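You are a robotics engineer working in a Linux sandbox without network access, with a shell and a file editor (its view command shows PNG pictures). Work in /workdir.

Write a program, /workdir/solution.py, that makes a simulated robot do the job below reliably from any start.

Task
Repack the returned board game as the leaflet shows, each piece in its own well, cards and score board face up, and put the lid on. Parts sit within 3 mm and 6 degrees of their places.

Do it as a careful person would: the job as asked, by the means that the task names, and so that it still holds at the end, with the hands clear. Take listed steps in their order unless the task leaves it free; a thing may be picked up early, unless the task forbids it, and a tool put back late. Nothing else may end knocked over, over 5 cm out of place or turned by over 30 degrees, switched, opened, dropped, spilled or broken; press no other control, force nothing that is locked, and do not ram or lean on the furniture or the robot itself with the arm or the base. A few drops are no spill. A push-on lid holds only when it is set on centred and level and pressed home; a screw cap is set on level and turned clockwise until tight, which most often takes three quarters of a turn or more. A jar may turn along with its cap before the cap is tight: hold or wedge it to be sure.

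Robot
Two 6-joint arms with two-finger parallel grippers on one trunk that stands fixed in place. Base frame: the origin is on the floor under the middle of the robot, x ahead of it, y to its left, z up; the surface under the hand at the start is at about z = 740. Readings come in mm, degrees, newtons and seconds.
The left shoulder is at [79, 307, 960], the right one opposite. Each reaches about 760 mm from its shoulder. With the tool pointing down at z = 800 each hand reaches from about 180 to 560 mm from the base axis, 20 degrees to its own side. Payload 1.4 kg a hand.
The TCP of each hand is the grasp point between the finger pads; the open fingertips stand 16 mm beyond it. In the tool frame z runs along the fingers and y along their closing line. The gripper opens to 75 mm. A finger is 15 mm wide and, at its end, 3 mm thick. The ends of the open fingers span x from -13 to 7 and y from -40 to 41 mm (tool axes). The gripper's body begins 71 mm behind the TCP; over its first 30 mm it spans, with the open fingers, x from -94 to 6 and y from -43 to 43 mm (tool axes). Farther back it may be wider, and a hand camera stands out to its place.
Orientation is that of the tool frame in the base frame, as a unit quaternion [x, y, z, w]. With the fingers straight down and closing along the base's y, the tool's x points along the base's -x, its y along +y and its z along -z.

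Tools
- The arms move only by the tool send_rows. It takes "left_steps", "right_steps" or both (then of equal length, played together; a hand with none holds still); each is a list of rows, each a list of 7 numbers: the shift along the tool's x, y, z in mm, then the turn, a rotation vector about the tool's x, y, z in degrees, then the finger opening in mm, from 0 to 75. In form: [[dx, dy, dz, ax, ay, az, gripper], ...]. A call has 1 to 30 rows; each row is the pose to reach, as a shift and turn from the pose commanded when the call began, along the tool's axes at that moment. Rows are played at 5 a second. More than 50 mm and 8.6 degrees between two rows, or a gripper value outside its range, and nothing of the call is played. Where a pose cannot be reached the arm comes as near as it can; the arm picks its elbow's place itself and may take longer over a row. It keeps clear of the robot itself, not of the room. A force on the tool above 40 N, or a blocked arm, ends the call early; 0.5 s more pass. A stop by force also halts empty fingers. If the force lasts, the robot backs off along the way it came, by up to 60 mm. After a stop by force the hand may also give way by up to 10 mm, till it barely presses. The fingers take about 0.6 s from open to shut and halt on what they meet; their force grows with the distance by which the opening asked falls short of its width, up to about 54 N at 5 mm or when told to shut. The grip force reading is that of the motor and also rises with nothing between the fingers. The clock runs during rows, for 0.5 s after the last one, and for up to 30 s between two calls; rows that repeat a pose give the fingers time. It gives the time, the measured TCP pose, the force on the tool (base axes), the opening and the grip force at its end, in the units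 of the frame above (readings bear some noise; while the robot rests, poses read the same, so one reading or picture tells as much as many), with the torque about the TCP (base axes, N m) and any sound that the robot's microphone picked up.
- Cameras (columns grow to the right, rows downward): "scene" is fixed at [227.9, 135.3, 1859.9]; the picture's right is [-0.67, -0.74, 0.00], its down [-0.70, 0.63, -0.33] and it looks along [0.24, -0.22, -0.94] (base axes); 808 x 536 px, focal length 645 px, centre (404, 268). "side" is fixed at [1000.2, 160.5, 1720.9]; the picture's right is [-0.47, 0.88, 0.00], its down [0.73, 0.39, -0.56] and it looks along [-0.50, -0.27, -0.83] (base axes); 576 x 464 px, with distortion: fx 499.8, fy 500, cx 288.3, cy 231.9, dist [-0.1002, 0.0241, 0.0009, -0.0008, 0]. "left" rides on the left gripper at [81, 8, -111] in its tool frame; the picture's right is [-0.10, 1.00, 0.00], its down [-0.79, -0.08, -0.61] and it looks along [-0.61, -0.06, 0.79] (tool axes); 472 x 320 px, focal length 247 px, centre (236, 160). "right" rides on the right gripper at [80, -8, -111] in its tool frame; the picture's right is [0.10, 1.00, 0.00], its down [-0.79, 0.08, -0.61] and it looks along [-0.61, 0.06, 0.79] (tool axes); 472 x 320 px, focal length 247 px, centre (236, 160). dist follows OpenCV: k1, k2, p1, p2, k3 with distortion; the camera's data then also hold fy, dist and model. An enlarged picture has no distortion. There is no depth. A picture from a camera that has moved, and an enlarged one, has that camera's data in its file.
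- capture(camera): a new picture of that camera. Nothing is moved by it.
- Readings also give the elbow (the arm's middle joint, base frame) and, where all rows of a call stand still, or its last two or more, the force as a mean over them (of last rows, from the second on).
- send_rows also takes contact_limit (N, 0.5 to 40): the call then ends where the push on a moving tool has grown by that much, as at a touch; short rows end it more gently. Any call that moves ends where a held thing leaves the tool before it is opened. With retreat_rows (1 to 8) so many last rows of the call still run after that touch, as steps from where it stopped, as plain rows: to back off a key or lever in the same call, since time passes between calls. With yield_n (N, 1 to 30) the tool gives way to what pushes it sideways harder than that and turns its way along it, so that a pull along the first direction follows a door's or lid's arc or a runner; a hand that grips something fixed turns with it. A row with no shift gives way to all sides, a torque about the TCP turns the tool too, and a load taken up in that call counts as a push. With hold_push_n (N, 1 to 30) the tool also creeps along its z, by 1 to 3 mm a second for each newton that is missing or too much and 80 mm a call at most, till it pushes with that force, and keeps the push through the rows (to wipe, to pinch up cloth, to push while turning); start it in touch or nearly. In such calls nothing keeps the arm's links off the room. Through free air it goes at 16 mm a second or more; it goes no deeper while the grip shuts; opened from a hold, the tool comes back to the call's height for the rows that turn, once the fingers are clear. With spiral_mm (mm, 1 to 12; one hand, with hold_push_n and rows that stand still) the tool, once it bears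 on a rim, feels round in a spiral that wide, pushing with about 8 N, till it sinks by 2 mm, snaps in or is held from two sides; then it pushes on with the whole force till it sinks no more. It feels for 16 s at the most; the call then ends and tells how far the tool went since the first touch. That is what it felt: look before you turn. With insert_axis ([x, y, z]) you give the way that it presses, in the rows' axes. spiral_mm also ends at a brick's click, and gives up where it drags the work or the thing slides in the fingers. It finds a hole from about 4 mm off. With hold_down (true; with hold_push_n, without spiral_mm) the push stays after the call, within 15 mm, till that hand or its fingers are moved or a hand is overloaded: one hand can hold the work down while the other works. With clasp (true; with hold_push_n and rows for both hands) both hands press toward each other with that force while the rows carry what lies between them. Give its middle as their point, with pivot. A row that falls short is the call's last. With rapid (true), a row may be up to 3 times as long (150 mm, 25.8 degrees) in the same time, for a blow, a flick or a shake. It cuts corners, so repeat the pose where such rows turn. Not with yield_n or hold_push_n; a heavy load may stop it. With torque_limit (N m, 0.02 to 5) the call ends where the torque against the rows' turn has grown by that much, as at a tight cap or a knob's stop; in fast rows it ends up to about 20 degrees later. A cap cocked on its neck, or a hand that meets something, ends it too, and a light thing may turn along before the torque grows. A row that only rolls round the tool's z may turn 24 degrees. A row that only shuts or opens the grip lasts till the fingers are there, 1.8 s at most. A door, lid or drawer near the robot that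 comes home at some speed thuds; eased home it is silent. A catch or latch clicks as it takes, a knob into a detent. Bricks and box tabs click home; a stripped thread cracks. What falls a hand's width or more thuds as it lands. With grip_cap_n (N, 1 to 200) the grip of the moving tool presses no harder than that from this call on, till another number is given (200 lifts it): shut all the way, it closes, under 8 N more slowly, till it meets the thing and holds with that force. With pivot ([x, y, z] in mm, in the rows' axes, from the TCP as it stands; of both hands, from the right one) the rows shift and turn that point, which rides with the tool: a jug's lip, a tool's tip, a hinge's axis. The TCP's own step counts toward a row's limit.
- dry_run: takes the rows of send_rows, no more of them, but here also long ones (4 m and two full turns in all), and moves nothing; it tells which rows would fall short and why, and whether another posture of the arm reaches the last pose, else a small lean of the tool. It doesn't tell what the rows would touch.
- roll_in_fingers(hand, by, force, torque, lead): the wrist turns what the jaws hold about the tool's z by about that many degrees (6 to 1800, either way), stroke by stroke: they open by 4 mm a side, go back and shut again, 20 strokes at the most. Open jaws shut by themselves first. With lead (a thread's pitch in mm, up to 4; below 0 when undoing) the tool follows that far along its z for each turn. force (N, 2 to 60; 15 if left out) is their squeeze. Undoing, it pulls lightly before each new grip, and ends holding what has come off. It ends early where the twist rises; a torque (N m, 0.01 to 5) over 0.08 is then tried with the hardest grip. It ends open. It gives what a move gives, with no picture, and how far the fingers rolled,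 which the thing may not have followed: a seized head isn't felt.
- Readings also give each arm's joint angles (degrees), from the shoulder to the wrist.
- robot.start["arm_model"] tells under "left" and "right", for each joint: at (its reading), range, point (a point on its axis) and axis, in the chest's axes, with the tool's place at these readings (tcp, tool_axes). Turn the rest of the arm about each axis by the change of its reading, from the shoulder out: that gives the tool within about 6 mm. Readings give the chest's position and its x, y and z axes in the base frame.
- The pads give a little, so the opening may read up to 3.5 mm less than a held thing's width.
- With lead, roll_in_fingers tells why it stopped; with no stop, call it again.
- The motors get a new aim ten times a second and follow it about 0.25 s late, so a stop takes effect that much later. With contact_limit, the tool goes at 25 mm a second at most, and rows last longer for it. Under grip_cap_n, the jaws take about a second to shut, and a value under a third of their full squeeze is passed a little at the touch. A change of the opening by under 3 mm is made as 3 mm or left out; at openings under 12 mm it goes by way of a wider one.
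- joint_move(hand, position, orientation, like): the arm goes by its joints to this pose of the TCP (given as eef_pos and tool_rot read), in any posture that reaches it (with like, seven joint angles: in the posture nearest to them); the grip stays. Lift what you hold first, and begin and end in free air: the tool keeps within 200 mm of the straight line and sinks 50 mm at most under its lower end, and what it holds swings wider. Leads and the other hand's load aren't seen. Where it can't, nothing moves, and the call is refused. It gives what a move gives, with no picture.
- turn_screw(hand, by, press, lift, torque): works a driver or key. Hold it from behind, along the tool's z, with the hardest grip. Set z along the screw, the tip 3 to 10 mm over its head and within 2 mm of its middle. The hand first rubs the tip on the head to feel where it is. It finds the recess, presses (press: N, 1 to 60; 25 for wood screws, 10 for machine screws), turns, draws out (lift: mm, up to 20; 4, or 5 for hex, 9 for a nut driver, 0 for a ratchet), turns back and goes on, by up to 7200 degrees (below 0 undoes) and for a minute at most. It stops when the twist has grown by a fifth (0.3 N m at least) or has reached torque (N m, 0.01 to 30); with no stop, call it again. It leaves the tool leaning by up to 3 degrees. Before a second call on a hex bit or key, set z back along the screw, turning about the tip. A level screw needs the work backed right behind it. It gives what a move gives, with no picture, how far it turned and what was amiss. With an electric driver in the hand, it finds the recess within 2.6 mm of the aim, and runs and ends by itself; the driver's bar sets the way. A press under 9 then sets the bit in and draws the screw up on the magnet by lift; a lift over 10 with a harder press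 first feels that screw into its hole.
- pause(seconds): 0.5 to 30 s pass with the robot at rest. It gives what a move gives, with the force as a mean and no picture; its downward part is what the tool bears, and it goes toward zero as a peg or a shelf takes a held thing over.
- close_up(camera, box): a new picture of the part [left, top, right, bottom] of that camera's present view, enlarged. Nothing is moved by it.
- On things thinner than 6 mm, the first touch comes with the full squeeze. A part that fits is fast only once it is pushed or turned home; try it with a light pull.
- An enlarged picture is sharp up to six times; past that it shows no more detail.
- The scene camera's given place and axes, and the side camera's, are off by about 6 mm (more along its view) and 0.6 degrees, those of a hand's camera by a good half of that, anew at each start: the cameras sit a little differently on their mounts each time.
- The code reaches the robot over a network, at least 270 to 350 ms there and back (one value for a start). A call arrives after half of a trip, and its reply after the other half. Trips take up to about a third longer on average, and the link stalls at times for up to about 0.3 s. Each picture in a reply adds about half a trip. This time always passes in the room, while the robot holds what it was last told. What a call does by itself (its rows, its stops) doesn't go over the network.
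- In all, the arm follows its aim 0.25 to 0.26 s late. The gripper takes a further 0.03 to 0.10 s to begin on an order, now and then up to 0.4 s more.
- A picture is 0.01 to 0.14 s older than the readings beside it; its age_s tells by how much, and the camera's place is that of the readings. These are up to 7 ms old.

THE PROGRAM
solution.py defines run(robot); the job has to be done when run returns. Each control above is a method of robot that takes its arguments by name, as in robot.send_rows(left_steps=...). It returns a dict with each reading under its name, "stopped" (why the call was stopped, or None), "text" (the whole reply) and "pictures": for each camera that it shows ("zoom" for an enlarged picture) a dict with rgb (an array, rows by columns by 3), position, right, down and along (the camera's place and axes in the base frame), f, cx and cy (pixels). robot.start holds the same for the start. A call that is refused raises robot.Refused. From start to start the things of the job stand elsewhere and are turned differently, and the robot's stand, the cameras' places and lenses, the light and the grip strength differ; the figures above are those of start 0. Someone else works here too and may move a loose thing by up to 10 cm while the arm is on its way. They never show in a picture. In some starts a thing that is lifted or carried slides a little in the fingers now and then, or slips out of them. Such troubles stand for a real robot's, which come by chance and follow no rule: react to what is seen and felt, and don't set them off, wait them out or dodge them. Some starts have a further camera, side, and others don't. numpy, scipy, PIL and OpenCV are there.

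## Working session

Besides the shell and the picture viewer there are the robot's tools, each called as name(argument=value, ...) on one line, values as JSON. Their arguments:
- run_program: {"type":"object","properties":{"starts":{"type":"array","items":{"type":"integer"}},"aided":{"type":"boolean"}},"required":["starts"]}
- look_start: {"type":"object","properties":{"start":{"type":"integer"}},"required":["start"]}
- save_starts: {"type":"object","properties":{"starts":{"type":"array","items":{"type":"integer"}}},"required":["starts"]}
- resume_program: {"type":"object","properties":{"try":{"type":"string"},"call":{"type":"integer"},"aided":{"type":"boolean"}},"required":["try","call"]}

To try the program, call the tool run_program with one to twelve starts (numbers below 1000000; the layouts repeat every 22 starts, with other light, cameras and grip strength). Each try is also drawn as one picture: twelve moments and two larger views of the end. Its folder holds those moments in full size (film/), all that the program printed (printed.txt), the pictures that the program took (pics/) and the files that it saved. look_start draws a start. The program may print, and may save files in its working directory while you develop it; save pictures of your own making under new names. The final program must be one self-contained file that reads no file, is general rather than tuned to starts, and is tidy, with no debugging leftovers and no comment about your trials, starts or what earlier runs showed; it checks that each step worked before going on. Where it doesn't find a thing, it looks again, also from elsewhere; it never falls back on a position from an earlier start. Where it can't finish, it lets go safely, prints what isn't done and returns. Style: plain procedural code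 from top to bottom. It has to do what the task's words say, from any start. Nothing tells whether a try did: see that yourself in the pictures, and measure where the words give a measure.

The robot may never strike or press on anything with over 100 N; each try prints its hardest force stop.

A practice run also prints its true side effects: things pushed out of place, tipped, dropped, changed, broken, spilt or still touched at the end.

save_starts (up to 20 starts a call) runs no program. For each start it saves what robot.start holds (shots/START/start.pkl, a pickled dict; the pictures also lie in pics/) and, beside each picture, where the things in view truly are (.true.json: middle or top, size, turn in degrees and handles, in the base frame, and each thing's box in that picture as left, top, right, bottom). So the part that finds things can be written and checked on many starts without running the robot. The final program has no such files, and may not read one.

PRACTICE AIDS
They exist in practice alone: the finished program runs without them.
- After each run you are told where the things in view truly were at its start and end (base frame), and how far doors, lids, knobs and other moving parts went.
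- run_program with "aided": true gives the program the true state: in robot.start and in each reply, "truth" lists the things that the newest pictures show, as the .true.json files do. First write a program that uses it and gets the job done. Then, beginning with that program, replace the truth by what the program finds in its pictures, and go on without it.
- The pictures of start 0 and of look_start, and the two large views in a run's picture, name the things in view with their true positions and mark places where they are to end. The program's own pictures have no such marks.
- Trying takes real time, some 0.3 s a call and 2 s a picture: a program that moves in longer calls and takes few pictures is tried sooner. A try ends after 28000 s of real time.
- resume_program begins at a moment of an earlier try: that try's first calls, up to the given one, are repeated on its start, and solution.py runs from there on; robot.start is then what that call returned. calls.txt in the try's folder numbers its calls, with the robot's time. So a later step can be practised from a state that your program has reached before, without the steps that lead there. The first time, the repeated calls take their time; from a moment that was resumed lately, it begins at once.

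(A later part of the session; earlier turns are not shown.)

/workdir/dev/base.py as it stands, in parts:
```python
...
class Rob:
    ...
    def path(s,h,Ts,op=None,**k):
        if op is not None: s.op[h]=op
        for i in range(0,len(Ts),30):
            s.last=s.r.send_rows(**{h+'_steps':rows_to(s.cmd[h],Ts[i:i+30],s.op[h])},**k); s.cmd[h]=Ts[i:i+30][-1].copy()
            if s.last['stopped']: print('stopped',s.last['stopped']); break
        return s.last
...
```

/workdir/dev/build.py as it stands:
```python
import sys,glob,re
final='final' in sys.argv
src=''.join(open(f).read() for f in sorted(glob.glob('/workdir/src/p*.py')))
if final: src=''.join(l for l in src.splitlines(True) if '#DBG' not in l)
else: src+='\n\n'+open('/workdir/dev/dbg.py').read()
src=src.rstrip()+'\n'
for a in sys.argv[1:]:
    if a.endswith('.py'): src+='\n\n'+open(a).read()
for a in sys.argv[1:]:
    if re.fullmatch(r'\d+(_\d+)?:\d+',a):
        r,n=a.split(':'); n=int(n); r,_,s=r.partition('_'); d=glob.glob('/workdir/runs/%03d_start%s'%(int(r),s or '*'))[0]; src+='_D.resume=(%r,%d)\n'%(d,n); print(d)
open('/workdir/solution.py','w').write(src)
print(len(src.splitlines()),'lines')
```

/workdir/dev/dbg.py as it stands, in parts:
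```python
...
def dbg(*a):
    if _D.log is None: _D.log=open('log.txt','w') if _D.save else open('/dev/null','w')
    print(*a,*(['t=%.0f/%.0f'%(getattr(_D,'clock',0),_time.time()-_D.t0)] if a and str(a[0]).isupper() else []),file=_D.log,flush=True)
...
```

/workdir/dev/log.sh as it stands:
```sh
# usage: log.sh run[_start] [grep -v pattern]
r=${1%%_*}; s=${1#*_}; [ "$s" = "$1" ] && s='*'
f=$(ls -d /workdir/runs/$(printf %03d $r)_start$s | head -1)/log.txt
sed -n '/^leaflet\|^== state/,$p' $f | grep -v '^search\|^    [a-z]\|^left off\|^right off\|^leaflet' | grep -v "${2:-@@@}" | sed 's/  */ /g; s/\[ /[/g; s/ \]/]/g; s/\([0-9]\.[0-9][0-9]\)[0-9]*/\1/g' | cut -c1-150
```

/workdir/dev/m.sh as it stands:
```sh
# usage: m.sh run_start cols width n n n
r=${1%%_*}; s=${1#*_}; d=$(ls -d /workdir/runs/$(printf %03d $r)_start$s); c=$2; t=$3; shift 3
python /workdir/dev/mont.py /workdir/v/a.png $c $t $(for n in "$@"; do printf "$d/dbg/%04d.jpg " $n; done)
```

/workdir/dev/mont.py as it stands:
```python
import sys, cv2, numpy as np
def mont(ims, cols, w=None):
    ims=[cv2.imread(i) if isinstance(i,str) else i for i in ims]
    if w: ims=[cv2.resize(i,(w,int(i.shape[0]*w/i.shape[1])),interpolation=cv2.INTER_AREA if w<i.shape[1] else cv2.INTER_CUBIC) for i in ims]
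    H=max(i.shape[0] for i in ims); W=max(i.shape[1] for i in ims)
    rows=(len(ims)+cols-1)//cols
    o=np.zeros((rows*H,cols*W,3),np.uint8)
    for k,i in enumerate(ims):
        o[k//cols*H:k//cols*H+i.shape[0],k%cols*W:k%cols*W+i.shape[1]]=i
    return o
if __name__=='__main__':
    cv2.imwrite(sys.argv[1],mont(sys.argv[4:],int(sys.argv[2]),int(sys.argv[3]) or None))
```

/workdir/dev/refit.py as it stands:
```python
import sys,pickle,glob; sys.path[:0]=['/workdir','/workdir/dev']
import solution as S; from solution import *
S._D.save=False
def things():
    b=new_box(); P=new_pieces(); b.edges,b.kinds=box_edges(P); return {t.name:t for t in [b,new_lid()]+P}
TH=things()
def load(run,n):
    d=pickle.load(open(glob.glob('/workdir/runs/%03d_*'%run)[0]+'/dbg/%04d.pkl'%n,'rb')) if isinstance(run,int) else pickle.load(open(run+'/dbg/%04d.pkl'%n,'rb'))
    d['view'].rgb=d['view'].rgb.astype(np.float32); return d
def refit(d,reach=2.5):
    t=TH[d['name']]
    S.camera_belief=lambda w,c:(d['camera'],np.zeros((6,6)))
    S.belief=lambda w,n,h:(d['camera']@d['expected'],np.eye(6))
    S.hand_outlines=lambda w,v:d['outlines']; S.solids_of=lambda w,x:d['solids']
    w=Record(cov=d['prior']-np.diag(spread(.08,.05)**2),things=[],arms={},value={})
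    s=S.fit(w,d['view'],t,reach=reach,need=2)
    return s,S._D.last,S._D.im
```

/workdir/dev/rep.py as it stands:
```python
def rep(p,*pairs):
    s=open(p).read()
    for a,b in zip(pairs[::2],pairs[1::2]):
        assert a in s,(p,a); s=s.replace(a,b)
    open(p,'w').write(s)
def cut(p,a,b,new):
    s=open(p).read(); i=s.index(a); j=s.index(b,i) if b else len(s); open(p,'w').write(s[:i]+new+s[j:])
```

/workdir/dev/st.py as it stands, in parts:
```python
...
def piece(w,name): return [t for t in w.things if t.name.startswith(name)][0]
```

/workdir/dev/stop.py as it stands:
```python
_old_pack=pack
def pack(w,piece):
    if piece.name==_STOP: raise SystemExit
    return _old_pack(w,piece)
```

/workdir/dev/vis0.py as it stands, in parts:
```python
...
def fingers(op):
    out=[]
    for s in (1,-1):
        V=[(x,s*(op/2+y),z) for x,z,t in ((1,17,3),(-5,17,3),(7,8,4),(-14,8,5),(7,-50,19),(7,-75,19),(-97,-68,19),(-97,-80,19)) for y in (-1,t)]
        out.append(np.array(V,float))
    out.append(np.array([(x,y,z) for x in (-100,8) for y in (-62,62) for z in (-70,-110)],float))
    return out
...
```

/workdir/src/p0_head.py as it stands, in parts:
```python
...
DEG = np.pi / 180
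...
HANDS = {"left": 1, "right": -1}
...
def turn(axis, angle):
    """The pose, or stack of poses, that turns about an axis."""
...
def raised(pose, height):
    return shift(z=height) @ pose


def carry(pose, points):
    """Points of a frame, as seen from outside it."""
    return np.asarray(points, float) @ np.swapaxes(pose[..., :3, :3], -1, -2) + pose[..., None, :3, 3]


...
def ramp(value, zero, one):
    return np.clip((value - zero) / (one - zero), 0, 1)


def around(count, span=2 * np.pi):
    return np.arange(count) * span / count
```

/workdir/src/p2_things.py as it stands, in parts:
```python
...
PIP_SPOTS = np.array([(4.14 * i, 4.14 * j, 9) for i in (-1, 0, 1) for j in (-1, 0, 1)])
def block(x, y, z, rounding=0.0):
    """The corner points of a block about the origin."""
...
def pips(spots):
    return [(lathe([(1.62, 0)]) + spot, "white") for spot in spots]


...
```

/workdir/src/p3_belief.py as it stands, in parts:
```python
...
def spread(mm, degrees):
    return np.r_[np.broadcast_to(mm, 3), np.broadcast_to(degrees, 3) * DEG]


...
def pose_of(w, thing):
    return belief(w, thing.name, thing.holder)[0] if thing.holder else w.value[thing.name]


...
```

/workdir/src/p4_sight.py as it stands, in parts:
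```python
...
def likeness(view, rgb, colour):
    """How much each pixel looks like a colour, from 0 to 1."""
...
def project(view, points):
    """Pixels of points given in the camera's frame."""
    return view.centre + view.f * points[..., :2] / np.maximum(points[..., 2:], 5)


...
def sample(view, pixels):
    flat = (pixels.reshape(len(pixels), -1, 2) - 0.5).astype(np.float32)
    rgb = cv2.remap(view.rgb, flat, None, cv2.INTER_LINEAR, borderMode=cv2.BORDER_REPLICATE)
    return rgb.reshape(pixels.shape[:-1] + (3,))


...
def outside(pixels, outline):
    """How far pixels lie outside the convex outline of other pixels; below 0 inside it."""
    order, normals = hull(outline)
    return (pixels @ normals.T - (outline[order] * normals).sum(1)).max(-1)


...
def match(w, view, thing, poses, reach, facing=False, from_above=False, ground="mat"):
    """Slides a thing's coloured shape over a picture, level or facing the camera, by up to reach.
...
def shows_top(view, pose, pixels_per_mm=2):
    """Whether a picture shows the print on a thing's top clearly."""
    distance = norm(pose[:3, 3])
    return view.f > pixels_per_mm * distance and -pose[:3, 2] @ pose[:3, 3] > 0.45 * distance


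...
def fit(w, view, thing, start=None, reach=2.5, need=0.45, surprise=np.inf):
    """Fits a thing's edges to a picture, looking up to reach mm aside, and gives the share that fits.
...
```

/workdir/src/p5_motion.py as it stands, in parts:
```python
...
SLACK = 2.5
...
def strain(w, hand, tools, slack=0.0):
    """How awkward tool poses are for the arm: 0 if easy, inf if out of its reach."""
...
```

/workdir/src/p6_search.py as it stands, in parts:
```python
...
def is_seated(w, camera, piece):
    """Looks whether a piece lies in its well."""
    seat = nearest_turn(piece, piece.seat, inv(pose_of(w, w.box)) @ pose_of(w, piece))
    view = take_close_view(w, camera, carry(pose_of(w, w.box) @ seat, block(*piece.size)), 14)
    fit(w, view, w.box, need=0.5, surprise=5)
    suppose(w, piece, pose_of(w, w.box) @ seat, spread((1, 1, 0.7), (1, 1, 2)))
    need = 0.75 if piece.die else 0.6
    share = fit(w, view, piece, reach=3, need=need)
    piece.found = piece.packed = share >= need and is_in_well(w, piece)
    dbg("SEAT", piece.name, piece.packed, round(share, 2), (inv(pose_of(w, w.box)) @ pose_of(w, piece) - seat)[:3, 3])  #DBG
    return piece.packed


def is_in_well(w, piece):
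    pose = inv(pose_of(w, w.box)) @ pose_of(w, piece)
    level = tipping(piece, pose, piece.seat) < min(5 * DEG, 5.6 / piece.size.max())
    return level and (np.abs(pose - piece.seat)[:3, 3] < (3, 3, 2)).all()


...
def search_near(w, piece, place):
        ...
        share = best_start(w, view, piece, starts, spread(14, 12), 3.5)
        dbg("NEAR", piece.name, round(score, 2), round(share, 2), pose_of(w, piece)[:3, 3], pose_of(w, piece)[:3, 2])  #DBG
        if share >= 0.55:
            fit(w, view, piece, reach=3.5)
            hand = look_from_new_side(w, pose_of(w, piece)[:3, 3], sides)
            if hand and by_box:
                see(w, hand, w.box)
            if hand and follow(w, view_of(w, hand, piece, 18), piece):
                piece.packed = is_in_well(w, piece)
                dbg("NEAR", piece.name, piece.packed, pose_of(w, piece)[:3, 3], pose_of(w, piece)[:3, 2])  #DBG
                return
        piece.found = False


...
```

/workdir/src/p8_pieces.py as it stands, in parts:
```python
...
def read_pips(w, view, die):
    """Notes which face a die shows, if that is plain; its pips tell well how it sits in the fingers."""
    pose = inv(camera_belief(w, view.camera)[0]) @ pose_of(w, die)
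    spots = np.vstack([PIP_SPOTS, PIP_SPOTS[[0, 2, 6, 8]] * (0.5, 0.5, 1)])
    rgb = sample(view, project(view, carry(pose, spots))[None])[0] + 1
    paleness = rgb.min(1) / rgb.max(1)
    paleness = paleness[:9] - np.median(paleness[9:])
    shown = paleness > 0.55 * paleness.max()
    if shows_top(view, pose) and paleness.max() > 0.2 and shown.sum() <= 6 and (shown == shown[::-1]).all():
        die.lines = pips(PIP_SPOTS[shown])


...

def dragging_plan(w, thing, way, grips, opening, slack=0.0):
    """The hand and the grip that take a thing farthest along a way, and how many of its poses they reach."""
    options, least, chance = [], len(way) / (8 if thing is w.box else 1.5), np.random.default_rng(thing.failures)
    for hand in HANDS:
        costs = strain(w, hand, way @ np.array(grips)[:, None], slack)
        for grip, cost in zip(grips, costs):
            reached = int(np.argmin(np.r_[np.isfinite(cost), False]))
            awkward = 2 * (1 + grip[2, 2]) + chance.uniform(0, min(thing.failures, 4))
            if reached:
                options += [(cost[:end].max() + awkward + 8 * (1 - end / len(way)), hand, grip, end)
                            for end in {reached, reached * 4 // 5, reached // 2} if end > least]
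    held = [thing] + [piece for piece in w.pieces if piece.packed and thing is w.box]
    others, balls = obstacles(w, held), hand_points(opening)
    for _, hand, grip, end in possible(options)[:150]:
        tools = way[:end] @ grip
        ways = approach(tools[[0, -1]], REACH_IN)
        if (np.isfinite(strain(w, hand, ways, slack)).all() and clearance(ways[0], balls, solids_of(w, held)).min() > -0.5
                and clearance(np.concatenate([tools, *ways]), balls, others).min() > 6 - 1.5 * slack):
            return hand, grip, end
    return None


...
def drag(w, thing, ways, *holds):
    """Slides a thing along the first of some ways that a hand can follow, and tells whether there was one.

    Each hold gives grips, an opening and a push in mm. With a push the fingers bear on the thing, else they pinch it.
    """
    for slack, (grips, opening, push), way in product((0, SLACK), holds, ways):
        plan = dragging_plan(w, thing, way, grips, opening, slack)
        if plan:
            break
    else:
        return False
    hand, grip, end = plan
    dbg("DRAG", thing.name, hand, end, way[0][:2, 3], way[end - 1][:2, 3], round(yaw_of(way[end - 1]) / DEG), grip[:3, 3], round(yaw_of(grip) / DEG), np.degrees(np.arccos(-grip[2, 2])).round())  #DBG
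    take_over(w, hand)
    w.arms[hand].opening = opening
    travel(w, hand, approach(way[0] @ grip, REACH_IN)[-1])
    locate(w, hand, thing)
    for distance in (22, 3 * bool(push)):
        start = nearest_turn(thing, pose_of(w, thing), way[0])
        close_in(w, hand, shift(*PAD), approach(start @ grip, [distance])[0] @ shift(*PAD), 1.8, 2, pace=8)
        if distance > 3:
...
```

```bash
cd /workdir; cat > dev/e.py <<'E'
from rep import *
cut('src/p8_pieces.py','def dragging_plan(','    held = [thing]','''def dragging_plan(w, thing, way, hold, slack):
    """The hand and the grip that take a thing farthest along a way, and how many of its poses they reach."""
    grips, opening, push = hold
    grips, move = np.array(grips), (inv(way[0]) @ way[-1])[:3, 3]
    heading = move @ grips[:, :3, :3] / (norm(move) + 1)
    # A fingertip that bears down while it runs ahead of the wrist digs in.
    ahead = heading @ (50, 0, 182) + np.abs(heading[:, 1]) * opening / 2
    awkward = 2 * (1 + grips[:, 2, 2]) + 3 * ramp(ahead, 10, 50) * bool(push)
    awkward += np.random.default_rng(thing.failures).uniform(0, min(thing.failures, 4), len(grips))
    options, least = [], len(way) / (8 if thing is w.box else 1.5)
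    for hand in HANDS:
        for grip, extra, cost in zip(grips, awkward, strain(w, hand, way @ grips[:, None], slack)):
            reached = int(np.argmin(np.r_[np.isfinite(cost), False]))
            options += [(cost[:end].max() + extra + 8 * (1 - end / len(way)), hand, grip, end)
                        for end in {reached, reached * 4 // 5, reached // 2} if end > least]
''')
rep('src/p8_pieces.py','''    for slack, (grips, opening, push), way in product((0, SLACK), holds, ways):
        plan = dragging_plan(w, thing, way, grips, opening, slack)
''','''    for slack, hold, way in product((0, SLACK), holds, ways):
        plan = dragging_plan(w, thing, way, hold, slack)
''','''    hand, grip, end = plan
''','''    (hand, grip, end), (_, opening, push) = plan, hold
''')
E
PYTHONPATH=dev python dev/e.py; cat > dev/x.py <<'E'
_STOP='green pawn'
_old_load=dbg_load
def dbg_load(w):
    _old_load(w); d=w.pieces[5]; d.packed=d.found=False; return True
E
python dev/build.py dev/x.py dev/stop.py 44_39:309
```

```text
/workdir/runs/044_start39
2559 lines
```

resume_program(try="044_start39", call=309)

```text
start 39: the program crashed; ended at 560 s after 0 calls; force stops 0; side effects: none; picture: runs/047_start39/film.png
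truly, at the start (base frame, mm): blue game box middle [367.0, -105.0, 764.0], turned -176.0 degrees; game pawn middle [371.0, 92.0, 756.0], turned 12.0 degrees; game pawn middle [485.0, 182.0, 756.0], turned -90.0 degrees; game pawn middle [509.0, 400.0, 756.0], turned 33.0 degrees; game pawn middle [687.0, 315.0, 756.0], turned 107.0 degrees; game die middle [581.0, 435.0, 749.0], turned -102.0 degrees; game die middle [417.0, 313.0, 749.0], turned 108.0 degrees; sand timer middle [347.0, 47.0, 775.0], turned 155.0 degrees; token tub middle [547.0, 64.0, 753.0], turned -79.0 degrees; card pack middle [629.0, -71.0, 749.0], turned 77.0 degrees; card pack middle [639.0, 141.0, 749.0], turned 46.0 degrees; score board middle [607.0, -209.0, 746.0], turned -17.0 degrees; picture lid middle [589.0, -393.0, 756.0], turned -165.0 degrees
truly, at the end (base frame, mm): blue game box middle [310.0, -38.0, 764.0], turned -91.0 degrees; game pawn middle [371.0, 92.0, 756.0], turned 12.0 degrees; game pawn middle [485.0, 182.0, 756.0], turned -90.0 degrees; game pawn middle [509.0, 400.0, 756.0], turned 33.0 degrees; game pawn middle [687.0, 315.0, 756.0], turned 107.0 degrees; game die middle [581.0, 435.0, 749.0], turned -102.0 degrees; game die middle [259.0, -83.0, 762.0], turned 179.0 degrees; sand timer middle [291.0, -100.0, 761.0], turned -1.0 degrees; token tub middle [342.0, -116.0, 759.0], turned -153.0 degrees; card pack middle [342.0, 27.0, 763.0], turned 90.0 degrees; card pack middle [341.0, -51.0, 763.0], turned -91.0 degrees; score board middle [607.0, -209.0, 746.0], turned -17.0 degrees; picture lid middle [589.0, -393.0, 756.0], turned -165.0 degrees
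Traceback (most recent call last):
  File "solution.py", line 2466, in run
    look_round = dbg_load(w)  #DBG
  File "solution.py", line 2552, in dbg_load
    _old_load(w); d=w.pieces[5]; d.packed=d.found=False; return True
    ~~~~~~~~~^^^
  File "solution.py", line 2542, in dbg_load
    d,th=_pickle.load(open('%s/state/%04d.pkl'%_D.resume,'rb')); w.__dict__.update(d)
                      ~~~~^^^^^^^^^^^^^^^^^^^^^^^^^^^^^^^^^^^^
FileNotFoundError: [Errno 2] No such file or directory: '/workdir/runs/044_start39/state/0309.pkl'
```

```bash
cd /workdir; sh dev/log.sh 47 '^  play' | head -90
```

```text
sed: can't read /workdir/runs/047_start39/log.txt: No such file or directory
```

```bash
cd /workdir; grep -A1 "SEAT second die True 0.63" runs/044_start39/log.txt | head -2; n=$(grep -A1 "SEAT second die True 0.63" runs/044_start39/log.txt | sed -n 2p | awk '{print $3}'); python dev/build.py dev/x.py dev/stop.py 44_39:$n
```

```text
SEAT second die True 0.63 [1.09 0.17 0.5 ] t=596/309
== state 334
/workdir/runs/044_start39
2559 lines
```

resume_program(try="044_start39", call=334)

```text
start 39: the program ran to its end; ended at 613 s after 7 calls; force stops 0; side effects: none; picture: runs/048_start39/film.png
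truly, at the start (base frame, mm): blue game box middle [367.0, -105.0, 764.0], turned -176.0 degrees; game pawn middle [371.0, 92.0, 756.0], turned 12.0 degrees; game pawn middle [485.0, 182.0, 756.0], turned -90.0 degrees; game pawn middle [509.0, 400.0, 756.0], turned 33.0 degrees; game pawn middle [687.0, 315.0, 756.0], turned 107.0 degrees; game die middle [581.0, 435.0, 749.0], turned -102.0 degrees; game die middle [417.0, 313.0, 749.0], turned 108.0 degrees; sand timer middle [347.0, 47.0, 775.0], turned 155.0 degrees; token tub middle [547.0, 64.0, 753.0], turned -79.0 degrees; card pack middle [629.0, -71.0, 749.0], turned 77.0 degrees; card pack middle [639.0, 141.0, 749.0], turned 46.0 degrees; score board middle [607.0, -209.0, 746.0], turned -17.0 degrees; picture lid middle [589.0, -393.0, 756.0], turned -165.0 degrees
truly, at the end (base frame, mm): blue game box middle [310.0, -38.0, 764.0], turned -91.0 degrees; game pawn middle [371.0, 92.0, 756.0], turned 12.0 degrees; game pawn middle [485.0, 182.0, 756.0], turned -90.0 degrees; game pawn middle [509.0, 400.0, 756.0], turned 33.0 degrees; game pawn middle [687.0, 315.0, 756.0], turned 107.0 degrees; game die middle [260.0, -120.0, 765.0], turned 179.0 degrees; game die middle [259.0, -83.0, 762.0], turned 179.0 degrees; sand timer middle [291.0, -100.0, 761.0], turned -1.0 degrees; token tub middle [342.0, -116.0, 759.0], turned -153.0 degrees; card pack middle [342.0, 27.0, 763.0], turned 90.0 degrees; card pack middle [341.0, -51.0, 763.0], turned -91.0 degrees; score board middle [607.0, -209.0, 746.0], turned -17.0 degrees; picture lid middle [589.0, -393.0, 756.0], turned -165.0 degrees
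```

```bash
cd /workdir; sh dev/log.sh 48 '^  play' | head -90
```

```text
== state 341
```

```bash
cd /workdir; grep -v "^    " runs/048_start39/log.txt | cut -c1-170; sh dev/m.sh 48_39 3 400 1 2 3
```

```text
  fit 1 right box f293 n351 share 0.93 step [ 0.73 -0.21  0.79] [ 0.09 -0.06 -0.02] chi 1.6 
  fit 2 right box f1191 n79 share 0.73 step [ 0.1   0.25 -0.1 ] [0.13 0.02 0.05] chi 1.3 
  fit 3 right second die f1191 n101 share 0.86 step [0.19 1.09 0.04] [-0.18  0.38  0.41] chi 1.1 
SEAT second die True 0.86 [-1.08  0.18  0.04] t=612/21
left off [-0.09  0.15 -0.6   0.5   0.03 -1.69] base [ 1.08 -3.41 -2.29  0.03 -0.9   0.02] mount [  81.21    7.94 -110.57] given [  80.21    8.72 -111.05]
right off [ 1.02  0.57  0.14 -3.13  2.45  1.15] base [-7.94 -1.3   3.4   0.29 -1.25  0.26] mount [  82.27   -8.68 -108.99] given [  79.83   -7.22 -110.1 ]
leaflet (array([876., -55., 890.]), np.float64(-0.0), array([150., 223., 150.]))
== state 341
```

View /workdir/v/a.png

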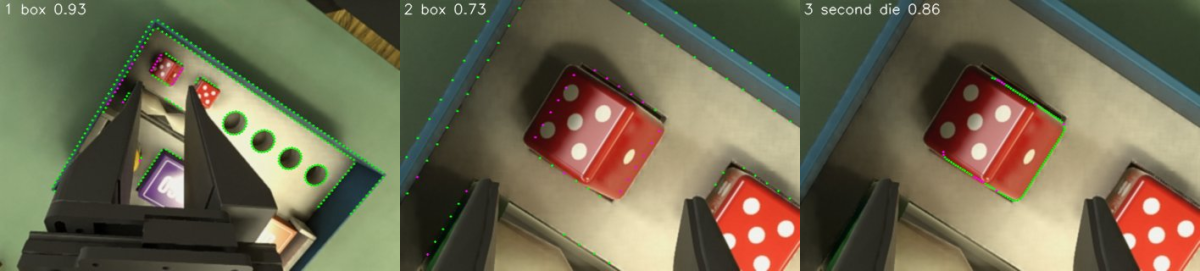

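```bash
cd /workdir; cat > dev/tt.py <<'E'
from refit import *
import re,os
def over(view,seat):
    outline=project(view,carry(seat,block(20.4,20.4,9)+(0,0,4.5)))
    pixels=np.stack(np.meshgrid(*[np.arange(0,s,3.0) for s in view.size]),-1)
    beyond=outside(pixels,outline)*norm(seat[:3,3])/view.f
    return likeness(view,sample(view,pixels),'red')[(beyond>1.2)&(beyond<4)].mean()
out=[]
for d in sorted(glob.glob('/workdir/runs/04[3-8]*')+glob.glob('/workdir/runs/037*')+glob.glob('/workdir/runs/035*')):
    if not os.path.exists(d+'/log.txt'): continue
    L=open(d+'/log.txt').read().split('\n')
    for i,l in enumerate(L):
        if l.startswith('SEAT') and ' True ' in l and 'die' in l:
            m=re.match(r'  fit (\d+)',L[i-1]); n=int(m.group(1))
            if not os.path.exists(d+'/dbg/%04d.pkl'%n): continue
            D=load(d,n)
            out.append((round(float(over(D['view'],D['expected'])),3),d[-11:],n,round(float(D['share']),2)))
for o in sorted(out)[::-1][:16]: print(o)
print(len(out))
E
python dev/tt.py
```

```text
(0.053, '048_start39', 3, 0.86)
(0.044, '044_start39', 280, 0.61)
(0.008, '044_start39', 293, 0.56)
(0.006, '044_start39', 350, 0.6)
(0.004, '044_start39', 380, 0.59)
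(0.004, '044_start39', 320, 0.56)
(0.0, '045_start38', 27, 0.99)
(0.0, '044_start50', 388, 0.98)
(0.0, '044_start50', 376, 0.99)
(0.0, '044_start50', 353, 0.98)
(0.0, '044_start50', 351, 0.98)
(0.0, '044_start50', 330, 0.96)
(0.0, '044_start50', 319, 0.99)
(0.0, '044_start50', 218, 0.97)
(0.0, '044_start50', 178, 0.95)
(0.0, '044_start43', 265, 1.0)
81
```

```bash
cd /workdir; cat > dev/tt.py <<'E'
from refit import *
import re,os
out=[]
for d in sorted(glob.glob('/workdir/runs/04[3-8]*')+glob.glob('/workdir/runs/037*')+glob.glob('/workdir/runs/035*')):
    if not os.path.exists(d+'/log.txt'): continue
    L=open(d+'/log.txt').read().split('\n')
    for i,l in enumerate(L):
        if l.startswith('SEAT') and ' True ' in l and 'die' in l:
            m=re.match(r'  fit (\d+)',L[i-1]); n=int(m.group(1))
            if not os.path.exists(d+'/dbg/%04d.pkl'%n): continue
            D=load(d,n); t=TH[D['name']]; seat=D['camera']@D['expected']
            s0,_,_=refit(D,3); n0=t.support; best=(0,0)
            for way in around(2,np.pi):
                p=raised(seat,3)@turn(Z,way)@turn(Y,45*DEG)
                E=dict(D); E['expected']=inv(D['camera'])@p; E['prior']=np.diag(spread(1,(2,6,2))**2)
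                s,LL,_=refit(E,3); best=max(best,(round(float(s),2),int(t.support)))
            out.append((round(best[0]-float(s0),2),best,round(float(s0),2),int(n0),d[-11:],n))
for o in sorted(out)[::-1][:16]: print(o)
print(len(out))
E
python dev/tt.py | grep -v "^  fit"
```

```text
(0.39, (0.95, 144), 0.56, 53, '044_start39', 293)
(0.37, (0.98, 118), 0.61, 63, '044_start39', 280)
(0.37, (0.96, 130), 0.59, 49, '044_start39', 380)
(0.36, (0.96, 130), 0.6, 49, '044_start39', 350)
(0.36, (0.92, 115), 0.56, 46, '044_start39', 320)
(0.23, (1.0, 104), 0.77, 60, '037_start20', 162)
(0.21, (0.95, 138), 0.74, 75, '044_start39', 175)
(0.13, (0.96, 51), 0.83, 20, '035_start12', 306)
(0.12, (0.95, 73), 0.83, 63, '044_start39', 159)
(0.1, (0.96, 81), 0.86, 71, '044_start32', 273)
(0.07, (0.96, 142), 0.89, 90, '048_start39', 3)
(0.07, (0.95, 79), 0.88, 74, '044_start32', 300)
(0.06, (0.81, 92), 0.75, 58, '044_start43', 168)
(0.05, (0.91, 129), 0.86, 67, '037_start17', 162)
(0.03, (0.97, 91), 0.94, 88, '037_start22', 278)
(0.02, (0.97, 78), 0.95, 95, '044_start32', 163)
81
```

```bash
cd /workdir; cat > dev/tt.py <<'E'
from refit import *
import re,os
out=[]
for d in sorted(glob.glob('/workdir/runs/04[3-8]*')+glob.glob('/workdir/runs/037*')+glob.glob('/workdir/runs/035*')):
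    if not os.path.exists(d+'/log.txt'): continue
    L=open(d+'/log.txt').read().split('\n')
    for i,l in enumerate(L):
        if l.startswith('SEAT') and ' True ' in l and 'die' in l:
            m=re.match(r'  fit (\d+)',L[i-1]); n=int(m.group(1))
            if not os.path.exists(d+'/dbg/%04d.pkl'%n): continue
            D=load(d,n); t=TH[D['name']]; t.lines=[]
            s0,LL,_=refit(D,3)
            S.pose_of=lambda w,x:D['camera']@LL['pose']
            S.read_pips(None,D['view'],t); k=len(t.lines)
            s1,LL,im=refit(D,3)
            out.append((k>0,round(float(s1),2),k,round(float(s0),2),d[-11:],n))
for o in sorted(out)[:24]: print(o)
print(len(out))
E
python dev/tt.py | grep -v "^  fit"
```

```text
(False, 0.56, 0, 0.56, '044_start39', 293)
(False, 0.56, 0, 0.56, '044_start39', 320)
(False, 0.59, 0, 0.59, '044_start39', 380)
(False, 0.6, 0, 0.6, '044_start39', 350)
(False, 0.61, 0, 0.61, '044_start39', 280)
(False, 0.74, 0, 0.74, '044_start39', 175)
(False, 0.83, 0, 0.83, '035_start12', 306)
(False, 0.89, 0, 0.89, '048_start39', 3)
(False, 0.9, 0, 0.9, '035_start12', 304)
(False, 1.0, 0, 1.0, '037_start28', 279)
(True, 0.86, 5, 0.92, '035_start15', 315)
(True, 0.87, 5, 0.89, '/035_start5', 300)
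(True, 0.87, 5, 0.93, '/035_start5', 298)
(True, 0.89, 5, 0.87, '035_start15', 213)
(True, 0.91, 5, 0.93, '037_start17', 275)
(True, 0.91, 5, 0.95, '037_start17', 300)
(True, 0.92, 5, 0.9, '035_start15', 146)
(True, 0.93, 5, 0.89, '037_start20', 271)
(True, 0.94, 5, 0.91, '/035_start5', 154)
(True, 0.95, 5, 0.9, '/035_start8', 175)
(True, 0.95, 5, 0.9, '044_start50', 178)
(True, 0.95, 5, 0.91, '037_start22', 193)
(True, 0.95, 5, 0.97, '037_start28', 190)
(True, 0.96, 5, 0.86, '037_start17', 162)
81
```

```bash
cd /workdir; cat > dev/e.py <<'E'
from rep import *
rep('src/p6_search.py',
'''    """Looks whether a piece lies in its well."""
''','''    """Looks whether a piece lies in its well. A die on its edge has much the same outline, so its pips must show too."""
''',
'''    need = 0.75 if piece.die else 0.6
    share = fit(w, view, piece, reach=3, need=need)
    piece.found = piece.packed = share >= need and is_in_well(w, piece)
''','''    share = fit(w, view, piece, reach=3, need=0.6)
    piece.found = piece.packed = share >= 0.6 and is_in_well(w, piece) and (not piece.die or read_pips(w, view, piece))
''',
'''                piece.packed = is_in_well(w, piece)
                dbg("NEAR", piece.name, piece.packed, pose_of(w, piece)[:3, 3], pose_of(w, piece)[:3, 2])  #DBG
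                return
''','''                dbg("NEAR", piece.name, pose_of(w, piece)[:3, 3], pose_of(w, piece)[:3, 2])  #DBG
                if not is_in_well(w, piece) or is_seated(w, hand, piece):
                    return
''')
rep('src/p8_pieces.py',
'''    """Notes which face a die shows, if that is plain; its pips tell well how it sits in the fingers."""''',
'''    """Notes which face a die shows and tells whether that was plain; the pips tell well how the die lies."""''',
'''    if shows_top(view, pose) and paleness.max() > 0.2 and shown.sum() <= 6 and (shown == shown[::-1]).all():
        die.lines = pips(PIP_SPOTS[shown])
''','''    plain = shows_top(view, pose) and paleness.max() > 0.2 and shown.sum() <= 6 and (shown == shown[::-1]).all()
    if plain:
        die.lines = pips(PIP_SPOTS[shown])
    return plain
''')
E
PYTHONPATH=dev python dev/e.py; python dev/build.py dev/x.py dev/stop.py 44_39:334
```

```text
/workdir/runs/044_start39
2560 lines
```

resume_program(try="044_start39", call=334)

```text
start 39: the program ran to its end; ended at 781 s after 103 calls; force stops 0; side effects: none; picture: runs/049_start39/film.png
truly, at the start (base frame, mm): blue game box middle [367.0, -105.0, 764.0], turned -176.0 degrees; game pawn middle [371.0, 92.0, 756.0], turned 12.0 degrees; game pawn middle [485.0, 182.0, 756.0], turned -90.0 degrees; game pawn middle [509.0, 400.0, 756.0], turned 33.0 degrees; game pawn middle [687.0, 315.0, 756.0], turned 107.0 degrees; game die middle [581.0, 435.0, 749.0], turned -102.0 degrees; game die middle [417.0, 313.0, 749.0], turned 108.0 degrees; sand timer middle [347.0, 47.0, 775.0], turned 155.0 degrees; token tub middle [547.0, 64.0, 753.0], turned -79.0 degrees; card pack middle [629.0, -71.0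, 749.0], turned 77.0 degrees; card pack middle [639.0, 141.0, 749.0], turned 46.0 degrees; score board middle [607.0, -209.0, 746.0], turned -17.0 degrees; picture lid middle [589.0, -393.0, 756.0], turned -165.0 degrees
truly, at the end (base frame, mm): blue game box middle [310.0, -38.0, 764.0], turned -90.0 degrees; game pawn middle [371.0, 92.0, 756.0], turned 12.0 degrees; game pawn middle [485.0, 182.0, 756.0], turned -90.0 degrees; game pawn middle [509.0, 400.0, 756.0], turned 33.0 degrees; game pawn middle [687.0, 315.0, 756.0], turned 107.0 degrees; game die middle [259.0, -120.0, 762.0], turned 89.0 degrees; game die middle [260.0, -83.0, 762.0], turned 179.0 degrees; sand timer middle [292.0, -100.0, 761.0], turned -1.0 degrees; token tub middle [342.0, -116.0, 759.0], turned -153.0 degrees; card pack middle [342.0, 27.0, 763.0], turned 90.0 degrees; card pack middle [342.0, -51.0, 763.0], turned -90.0 degrees; score board middle [607.0, -209.0, 746.0], turned -17.0 degrees; picture lid middle [589.0, -393.0, 756.0], turned -165.0 degrees
```

```bash
cd /workdir; grep -v "^    \|off \[\|^  play" runs/049_start39/log.txt | sed 's/  */ /g' | cut -c1-150 | head -90
```

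```text
 fit 1 right box f293 n361 share 0.92 step [ 1.18 -0.31 0.78] [ 0.08 -0.11 -0.12] chi 1.8 
 fit 2 right box f1189 n77 share 0.69 step [ 0.02 0.26 -0.19] [0.15 0.04 0.04] chi 1.5 
 fit 3 right second die f1189 n102 share 0.92 step [ 0.18 1.13 -0. ] [-0.12 0.53 0.66] chi 1.2 
SEAT second die False 0.92 [-1.11 0.18 0. ] t=612/7
NEAR second die 0.54 0.18 [ 265.37 -129.45 770.74] [ 0.1 -0.58 0.81] t=612/9
 fit 4 right box f454 n294 share 0.82 step [-0.32 0.21 -0.28] [-0.09 -0.06 0.34] chi 2.1 
 fit 5 right box f1367 n74 share 0.49 step [ 0.31 0.45 -0.21] [-0.01 -0.08 0.03] chi 1.7 REJECT
 fit 6 right second die f1367 n74 share 0.50 step [ 0.66 -1.8 -0.4 ] [-0.25 0.52 0.46] chi 1.9 REJECT
SEAT second die False 0.5 [0. 0. 0.] t=619/11
NEAR second die 0.46 0.58 [ 264.88 -120.56 770.43] [0.15 0.27 0.95] t=619/13
 fit 7 right second die f1187 n151 share 0.58 step [-6.37 -8.57 13.33] [ -5.46 -21.44 -8.16] chi 2.3 
 fit 8 right box f364 n289 share 0.81 step [0.73 2.74 0.79] [ 0.25 -0.23 0.22] chi 2.9 
 fit 9 right second die f1010 n146 share 0.13 step [-0.21 0.83 -2. ] [1.31 0.39 0.44] chi 1.9 REJECT
 fit 10 right second die f1010 n149 share 0.19 step [-3. 3.74 -3.34] [ 4.28 1.08 -5.39] chi 2.4 REJECT
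 again second die [0.51] [0.29, 0.15]
 fit 11 right second die f1010 n129 share 0.29 step [ 0.7 12.15 -11.38] [-3.51 -1.75 3.06] chi 2.2 REJECT
 fit 12 right box f355 n373 share 0.78 step [1.59 1.06 1. ] [ 0.17 -0.29 0.01] chi 1.7 
 fit 13 right box f1359 n56 share 0.71 step [ 0.5 0.36 -0.28] [-0.01 -0.09 -0.03] chi 2.3 
 fit 14 right second die f1359 n75 share 0.63 step [-2.36 -0.42 -0.28] [0.94 1.84 2.85] chi 3.4 
SEAT second die False 0.63 [ 0.47 -2.3 -0.22] t=637/19
NEAR second die 0.47 0.54 [ 258.96 -122.46 770.39] [-0.29 0.51 0.81] t=637/21
search left second die [763. 156. 749.] -> second die [('second die', [0.25])]
search left second die [ 719. -400. 749.] -> second die [('second die', [0.12])]
search right second die [ 713. -364. 749.] -> second die [('second die', [0.05])]
search right second die [ 733. -204. 749.] -> second die [('second die', [0.09])]
search right second die [479. 170. 749.] -> second die [('second die', [0.53])]
search right second die [501. 206. 749.] -> second die [('second die', [0.53])]
search left second die [ 381. -600. 749.] -> second die [('second die', [0.0])]
search left second die [499. 180. 749.] -> second die [('second die', [0.56])]
search left second die [ 401. -220. 749.] -> second die [('second die', [0.02])]
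search right second die [483. 170. 749.] -> second die [('second die', [0.52])]
search right second die [ 727. -154. 749.] -> second die [('second die', [0.06])]
search right second die [493. 206. 749.] -> second die [('second die', [0.53])]
search right second die [747. 78. 749.] -> second die [('second die', [0.12])]
search left second die [493. 166. 749.] -> second die [('second die', [0.54])]
 fit 15 left box f247 n401 share 0.86 step [ 0.33 -0.03 -0.64] [ 0.14 -0.05 0.09] chi 1.5 
 fit 16 left box f1361 n32 share 1.00 step [-0.05 -0. 0.14] [-0.04 0.02 0.03] chi 0.7 
SEAT second die False 0.0 [0. 0. 0.] t=720/52
NEAR second die 0.67 0.79 [ 262.74 -120.33 770.43] [ 0.1 -0.58 0.81] t=720/54
 fit 17 left second die f1067 n80 share 0.79 step [-0.37 -0.95 -4.49] [ 8.02 5.8 -8.15] chi 1.1 
 fit 18 left box f393 n349 share 0.93 step [ 0.99 -0.41 -0.15] [-0.1 -0.06 0.12] chi 1.3 
 fit 19 left second die f1328 n123 share 0.00 step [-0.4 -0.15 -0.57] [-11.41 -5.14 5.88] chi 5.7 REJECT
 fit 20 left second die f1328 n78 share 0.99 step [ 0.89 -0.03 -4.26] [-11.85 -10.6 5.66] chi 3.4 
NEAR second die [ 263.23 -121.34 761.75] [ 0. -0.53 0.85] t=726/56
leaflet (array([876., -55., 890.]), np.float64(-0.0), array([150., 223., 150.]))
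== state 406
PACK second die 2.9 right 10.0 t=726/56
 again second die [0.35] [0.43, 0.94]
 fit 21 right second die f950 n78 share 0.94 step [-1.5 -0.31 3.07] [-0.86 2.92 4.12] chi 2.0 
 fit 22 right second die f1319 n118 share 0.89 step [0.09 0.1 0.58] [-2.68 -0.48 -0.31] chi 1.6 
 fit 23 right second die f1243 n117 share 0.89 step [0.2 0.87 0. ] [ 0.59 0.02 -0.04] chi 0.9 
 grip error [ 0.35 -1.01 -0.7 1.05 -0.54 0.09]
 width 17.6 18
 fit 24 right second die f950 n125 share 1.00 step [-0.24 0.35 0.11] [ 3.51 -0.85 -0.21] chi 2.0 
 slide? 1.0 1.0 125 125 [ 0.27 0.36 0.09 0.99 -3.46 -0.37] 2.0
 fit 25 right second die f950 n125 share 1.00 step [-0.07 0.05 0.19] [ 2.67 -1.53 -0.61] chi 2.4 
 fit 26 right second die f961 n125 share 1.00 step [ 0.21 -0.07 -0.21] [-0.64 -0.92 -0.1 ] chi 0.9 
 slide? 1.0 1.0 125 125 [-0.08 0.03 0.17 0.6 -0.92 0.2 ] 0.9
 fit 27 right second die f961 n125 share 1.00 step [ 0.08 -0.12 -0.03] [-0.84 -0.49 -0.16] chi 1.1 
 fit 28 right box f387 n396 share 0.91 step [-0.57 1.03 0.63] [0.12 0.08 0.2 ] chi 1.8 
 fit 29 right box f345 n314 share 0.86 step [-0.2 -0.03 0.49] [0.02 0.1 0.04] chi 1.4 
 fit 30 right second die f733 n125 share 1.00 step [ 0.04 -0.07 -0.04] [-0.51 -0.23 -0.14] chi 0.7 
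 fit 31 right box f733 n96 share 0.65 step [0.03 0.25 0.46] [ 0.07 -0.03 0.06] chi 1.0 
 look [ 0.54 -0.77 0.11] [-0.33 0.63 1.92] [-4.9 -1.7 1.2]
 fit 32 right second die f734 n125 share 1.00 step [ 0.04 -0.06 -0.05] [-0.31 -0.12 -0.09] chi 0.5 
 fit 33 right box f734 n85 share 0.66 step [0.33 0.25 0.16] [ 0.11 -0.07 0.02] chi 0.8 
 look [ 0.62 -1.07 0.01] [-0.71 0.76 -5.67] [-3.9 -0.9 1.7]
 fit 34 right box f367 n373 share 0.89 step [ 0.29 -0.23 0.17] [-0.06 -0.01 0.06] chi 1.2 
 fit 35 right box f1146 n69 share 0.91 step [0.07 0.13 0.05] [ 0.04 -0.04 0.04] chi 0.8 
 fit 36 right second die f1146 n171 share 0.97 step [-0.51 -0.01 0.16] [ 1.08 -0.14 -0.27] chi 1.2 
SEAT second die True 0.97 [ 0.01 -0.5 0.15] t=780/82
== state 437
```

```bash
cd /workdir; awk '/PACK second die/{f=1} f{print} /SEAT second die True/{if(f)exit}' runs/044_start50/log.txt | grep -v "^    \|off \[\|^leaflet\|^search" | sed 's/  */ /g' | cut -c1-150 | head -100
```

```text
PACK second die 1.0 left 20.0 t=646/342
 again second die [0.86, 0.85] [1.0, 1.0, 1.0]
 fit 179 left second die f841 n163 share 1.00 step [-0.85 0.18 -0.14] [ 0.01 -0. 0.45] chi 0.4 
 fit 180 left second die f1209 n230 share 1.00 step [-0.31 -0.91 -0.01] [-0.07 -0.05 -0.09] chi 0.9 
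 fit 181 left second die f1126 n227 share 1.00 step [-0.09 -0.56 -0.18] [-0.06 -0.03 -0.06] chi 0.8 
 grip error [ 0.9 0.55 -0.09 0.03 -0.58 0.25]
 width 17.0 18
 fit 182 left second die f866 n104 share 1.00 step [0.21 0.91 1.11] [-0.09 0.32 0.16] chi 0.7 
 slide? 1.0 1.0 104 104 [ 0.53 -0.04 -1.36 0.21 -0.19 -0.24] 1.0
 fit 183 left second die f866 n104 share 1.00 step [-0.03 0.31 0.68] [-0.25 0.45 0.13] chi 0.9 
 fit 184 left second die f861 n106 share 0.76 step [-5.25 0.16 1.08] [ 0.18 17.99 0.04] chi 2.0 
 slide? 0.57 0.76 59 81 [ 3.77 0.12 6.51 -0.09 29.99 0.08] 32.0
SLID [ 3.77 0.12 6.51 -0.09 29.99 0.08] t=672/354
 fit 185 left second die f920 n116 share 0.66 step [-0.58 0.09 0.87] [ 0.09 16.25 0.09] chi 1.9 
 slide? 0.46 0.66 49 76 [-0.48 0.09 6.21 -0.02 42.25 -0.01] 26.2
SLID [-0.48 0.09 6.21 -0.02 42.25 -0.01] t=674/356
 fit 186 left second die f851 n117 share 0.68 step [ 1.71 0.04 -1.34] [-0.06 16.56 0.03] chi 2.6 
 slide? 0.64 0.68 74 79 [-2.77 0.05 5.29 0.14 16.56 -0. ] 4.5
 fit 187 left second die f851 n116 share 0.64 step [ 0.38 -0.02 -0.43] [-0.01 1.68 0.05] chi 1.0 
TROUBLE the second die is not held so that it can go into its well t=676/358
== state 390
 touch 10.306565296645545 11.1207075121539 [-2.4 -0.9 3. ]
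 touch 3.5 4.5843843460937705 [-0.2 1. 3.4]
 touch 3.5 1.8398437239279701 [-5.8 -1.1 10.5]
 fit 188 left second die f694 n153 share 0.54 step [ 2.16 -1.69 -1.4 ] [-0.08 0.22 0.42] chi 2.3 REJECT
 fit 189 left second die f694 n153 share 0.57 step [ 3.57 -2.51 -1.85] [-0.06 0.29 0.56] chi 2.5 
== state 398
PACK second die 1.0 left 20.0 t=700/369
 again second die [0.78, 0.85] [0.9, 0.89, 0.41]
 fit 190 left second die f827 n163 share 0.90 step [ 3.13 -3.97 0.13] [ 0.01 -0.11 -0.52] chi 1.9 
 fit 191 left second die f1194 n229 share 0.93 step [ 0.33 -0.86 0.67] [ 0. -0.12 -0.06] chi 1.4 
 fit 192 left second die f1116 n226 share 0.97 step [ 0.45 -0.28 0.42] [ 0.06 -0.06 0.03] chi 0.9 
 grip error [ 0.16 0.96 -1.27 0.42 0.83 0.03]
 width 17.4 18
 fit 193 left second die f864 n103 share 0.46 step [-1.88 0.8 2.06] [-0.88 -1.02 0.06] chi 1.2 
 slide? 0.24 0.46 26 47 [ 1.21 -0.18 9.29 0.24 24.68 -0.11] 10.3
 fit 194 left second die f864 n107 share 0.24 step [ 0.35 -0.11 0.8 ] [-3.44 -6.06 -0.15] chi 3.3 REJECT
TROUBLE the second die is not seen in the fingers t=719/378
== state 416
 touch 10.327655461323388 8.855208856037848 [-2. -0.2 11.6]
 play left t=736 err [0.85 0.44 4.99] F [-3.0, -0.6, 15.5] 
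 touch 3.5 0.47564622803906786 [-3. -0.6 15.5]
 fit 195 left second die f723 n238 share 0.98 step [-0.04 -0.24 0.19] [ 0.02 -0.04 0.52] chi 0.4 
== state 424
PACK second die 1.3 left 10.0 t=740/388
 again second die [0.81, 0.84] [1.0, 1.0, 1.0]
 fit 196 left second die f859 n159 share 1.00 step [ 0.22 -0.54 -0.15] [0.07 0.02 0.06] chi 0.5 
 fit 197 left second die f1209 n235 share 0.99 step [ 0.13 -0.17 0.1 ] [ 0.01 -0.11 0.02] chi 0.6 
 fit 198 left second die f1121 n232 share 0.93 step [0.53 0.34 0.2 ] [ 0.11 -0.15 -0.06] chi 1.0 
 grip error [ 0.17 0.89 -0.39 -0.7 0.2 -0.76]
 width 17.4 18
 fit 199 left second die f869 n111 share 0.93 step [-1.82 -0.01 0.27] [ 0.05 0.04 -0.02] chi 0.6 
 slide? 0.93 0.93 103 103 [ 1.74 -0.03 -0.59 -0.05 0.04 0.02] 1.4
 fit 200 left second die f869 n111 share 0.93 step [-1.2 -0.05 -0.29] [ 0.04 -0.27 -0. ] chi 1.2 
 fit 201 left second die f864 n114 share 0.94 step [0.02 0.05 4.9 ] [ -0.12 -16.22 0.09] chi 2.6 
 slide? 0.0 0.94 0 107 [ 0.36 0.01 2.48 0.08 -4.22 0.05] 6.4
SLID [ 0.36 0.01 2.48 0.08 -4.22 0.05] t=762/400
 fit 202 left second die f879 n112 share 0.94 step [-0.74 0.05 0.68] [ 0.01 0.31 -0.04] chi 0.3 
 slide? 0.94 0.94 107 105 [ 0.56 0.04 -0.78 -0. 0.31 0.03] 0.6
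 fit 203 left second die f879 n114 share 0.94 step [-0.41 0.03 0.38] [ 0.01 0.14 -0.01] chi 0.5 
 fit 204 left second die f875 n114 share 0.79 step [-0.01 0.25 0.33] [-0.09 0.07 0. ] chi 0.2 
 slide? 0.78 0.79 89 90 [ 0.23 0.01 -0.36 0.07 -0.09 -0.01] 0.4
 fit 205 left second die f875 n114 share 0.78 step [-0.01 0.09 0.15] [-0.13 0.03 0. ] chi 0.3 
 fit 206 left box f339 n362 share 0.92 step [-0.15 0.15 0.15] [-0. 0.01 -0.14] chi 1.0 
 fit 207 left box f320 n307 share 0.87 step [ 0.24 -0.27 0.34] [-0.03 -0.01 -0. ] chi 0.7 
 fit 208 left second die f672 n112 share 0.98 step [-0.01 0.12 0.05] [ 0.39 0.03 -0.03] chi 0.4 
 fit 209 left box f672 n75 share 0.87 step [1.75 0.19 0.72] [-0.09 -0.16 0.02] chi 2.2 
 look [-0.16 -0.84 -0.08] [-1.18 1.72 2. ] [ 2.1 -1.8 -1.7]
 fit 210 left second die f672 n112 share 1.00 step [-0.01 0.07 0.04] [ 0.17 0.04 -0. ] chi 0.2 
 fit 211 left box f672 n78 share 0.85 step [0.5 0.44 0.01] [ 0.01 0.02 -0.01] chi 1.2 
 look [-0.21 -0.95 -0.24] [-1.11 0.28 3.19] [-2.7 0.9 -1.6]
 fit 212 left second die f671 n112 share 0.98 step [0.01 0.04 0.05] [0.01 0.02 0.02] chi 0.2 
 fit 213 left box f671 n80 share 0.85 step [ 0.1 0.07 -0.09] [ 0.02 0.01 -0.09] chi 1.0 
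 look [-0.28 -0.91 -0.54] [-0.4 0.16 2. ] [-1.7 1.2 -1.2]
 fit 214 left second die f671 n112 share 0.96 step [-0.01 0.06 0.08] [ 0.08 0.02 -0.01] chi 0.2 
 fit 215 left box f671 n65 share 0.91 step [ 0.05 -0.24 -0.08] [-0.02 0.08 -0.05] chi 1.5 
 look [-0.23 -1.1 -0.57] [-0.11 0.19 -5.28] [-3. 2.2 1.8]
 fit 216 left box f330 n355 share 0.94 step [ 0.05 0.57 -0.04] [0.02 0.04 0.06] chi 0.9 
 fit 217 left box f1007 n71 share 0.96 step [-0.05 0.13 -0.11] [ 0.03 0.05 -0. ] chi 0.8 
 fit 218 left second die f1007 n196 share 0.97 step [-0.32 -0.39 0.49] [ 0.81 -0.8 -1.21] chi 1.5 
SEAT second die True 0.97 [-0.4 0.32 0.45] t=792/419
```

```bash
cd /workdir; sh dev/m.sh 44_50 4 320 183 184 185 187 193 194 200 201
```

```text
(no output)
```

View /workdir/v/a.png

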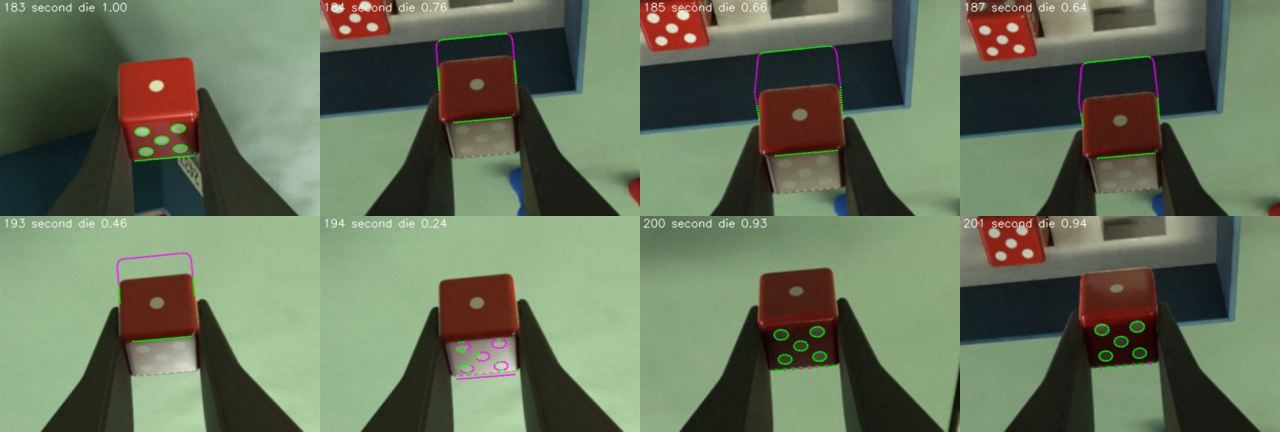

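```bash
cd /workdir; cat > dev/tt.py <<'E'
from refit import *
d='/workdir/runs/044_start50'; ims=[]
base=load(d,183)['pose']
for n in (183,184,185,187,193,194,200,201):
    D=load(d,n); t=TH[D['name']]; t.lines=[]; t.holder=None
    if n<190: D['expected']=base
    if n==193: D['expected']=load(d,194)['expected']
    D['prior']=np.diag(spread(1,1.5)**2)
    s,LL,im=refit(D,2.5); ims.append(cv2.resize(im,(320,217)))
    spots=PIP_SPOTS[[0,2,6,8]]*(0.5,0.5,1)
    print(n,round(s,2),t.support,likeness(D['view'],sample(D['view'],project(D['view'],carry(LL['pose'],spots))[None]),'red'))
cv2.imwrite('/workdir/v/a.png',np.vstack([np.hstack(ims[:4]),np.hstack(ims[4:])]))
E
python dev/tt.py | grep -v "^  fit"
```

```text
183 0.99 83 [[1. 1. 1. 1.]]
184 0.68 57 [[0. 0. 0. 0.]]
185 0.67 56 [[0. 0. 0. 0.]]
187 0.65 55 [[0. 0. 0. 0.]]
193 0.65 53 [[0. 0. 0. 0.]]
194 0.65 53 [[0. 0. 0. 0.]]
200 0.91 78 [[1. 1. 1. 1.]]
201 0.36 37 [[1. 1. 1. 1.]]
```

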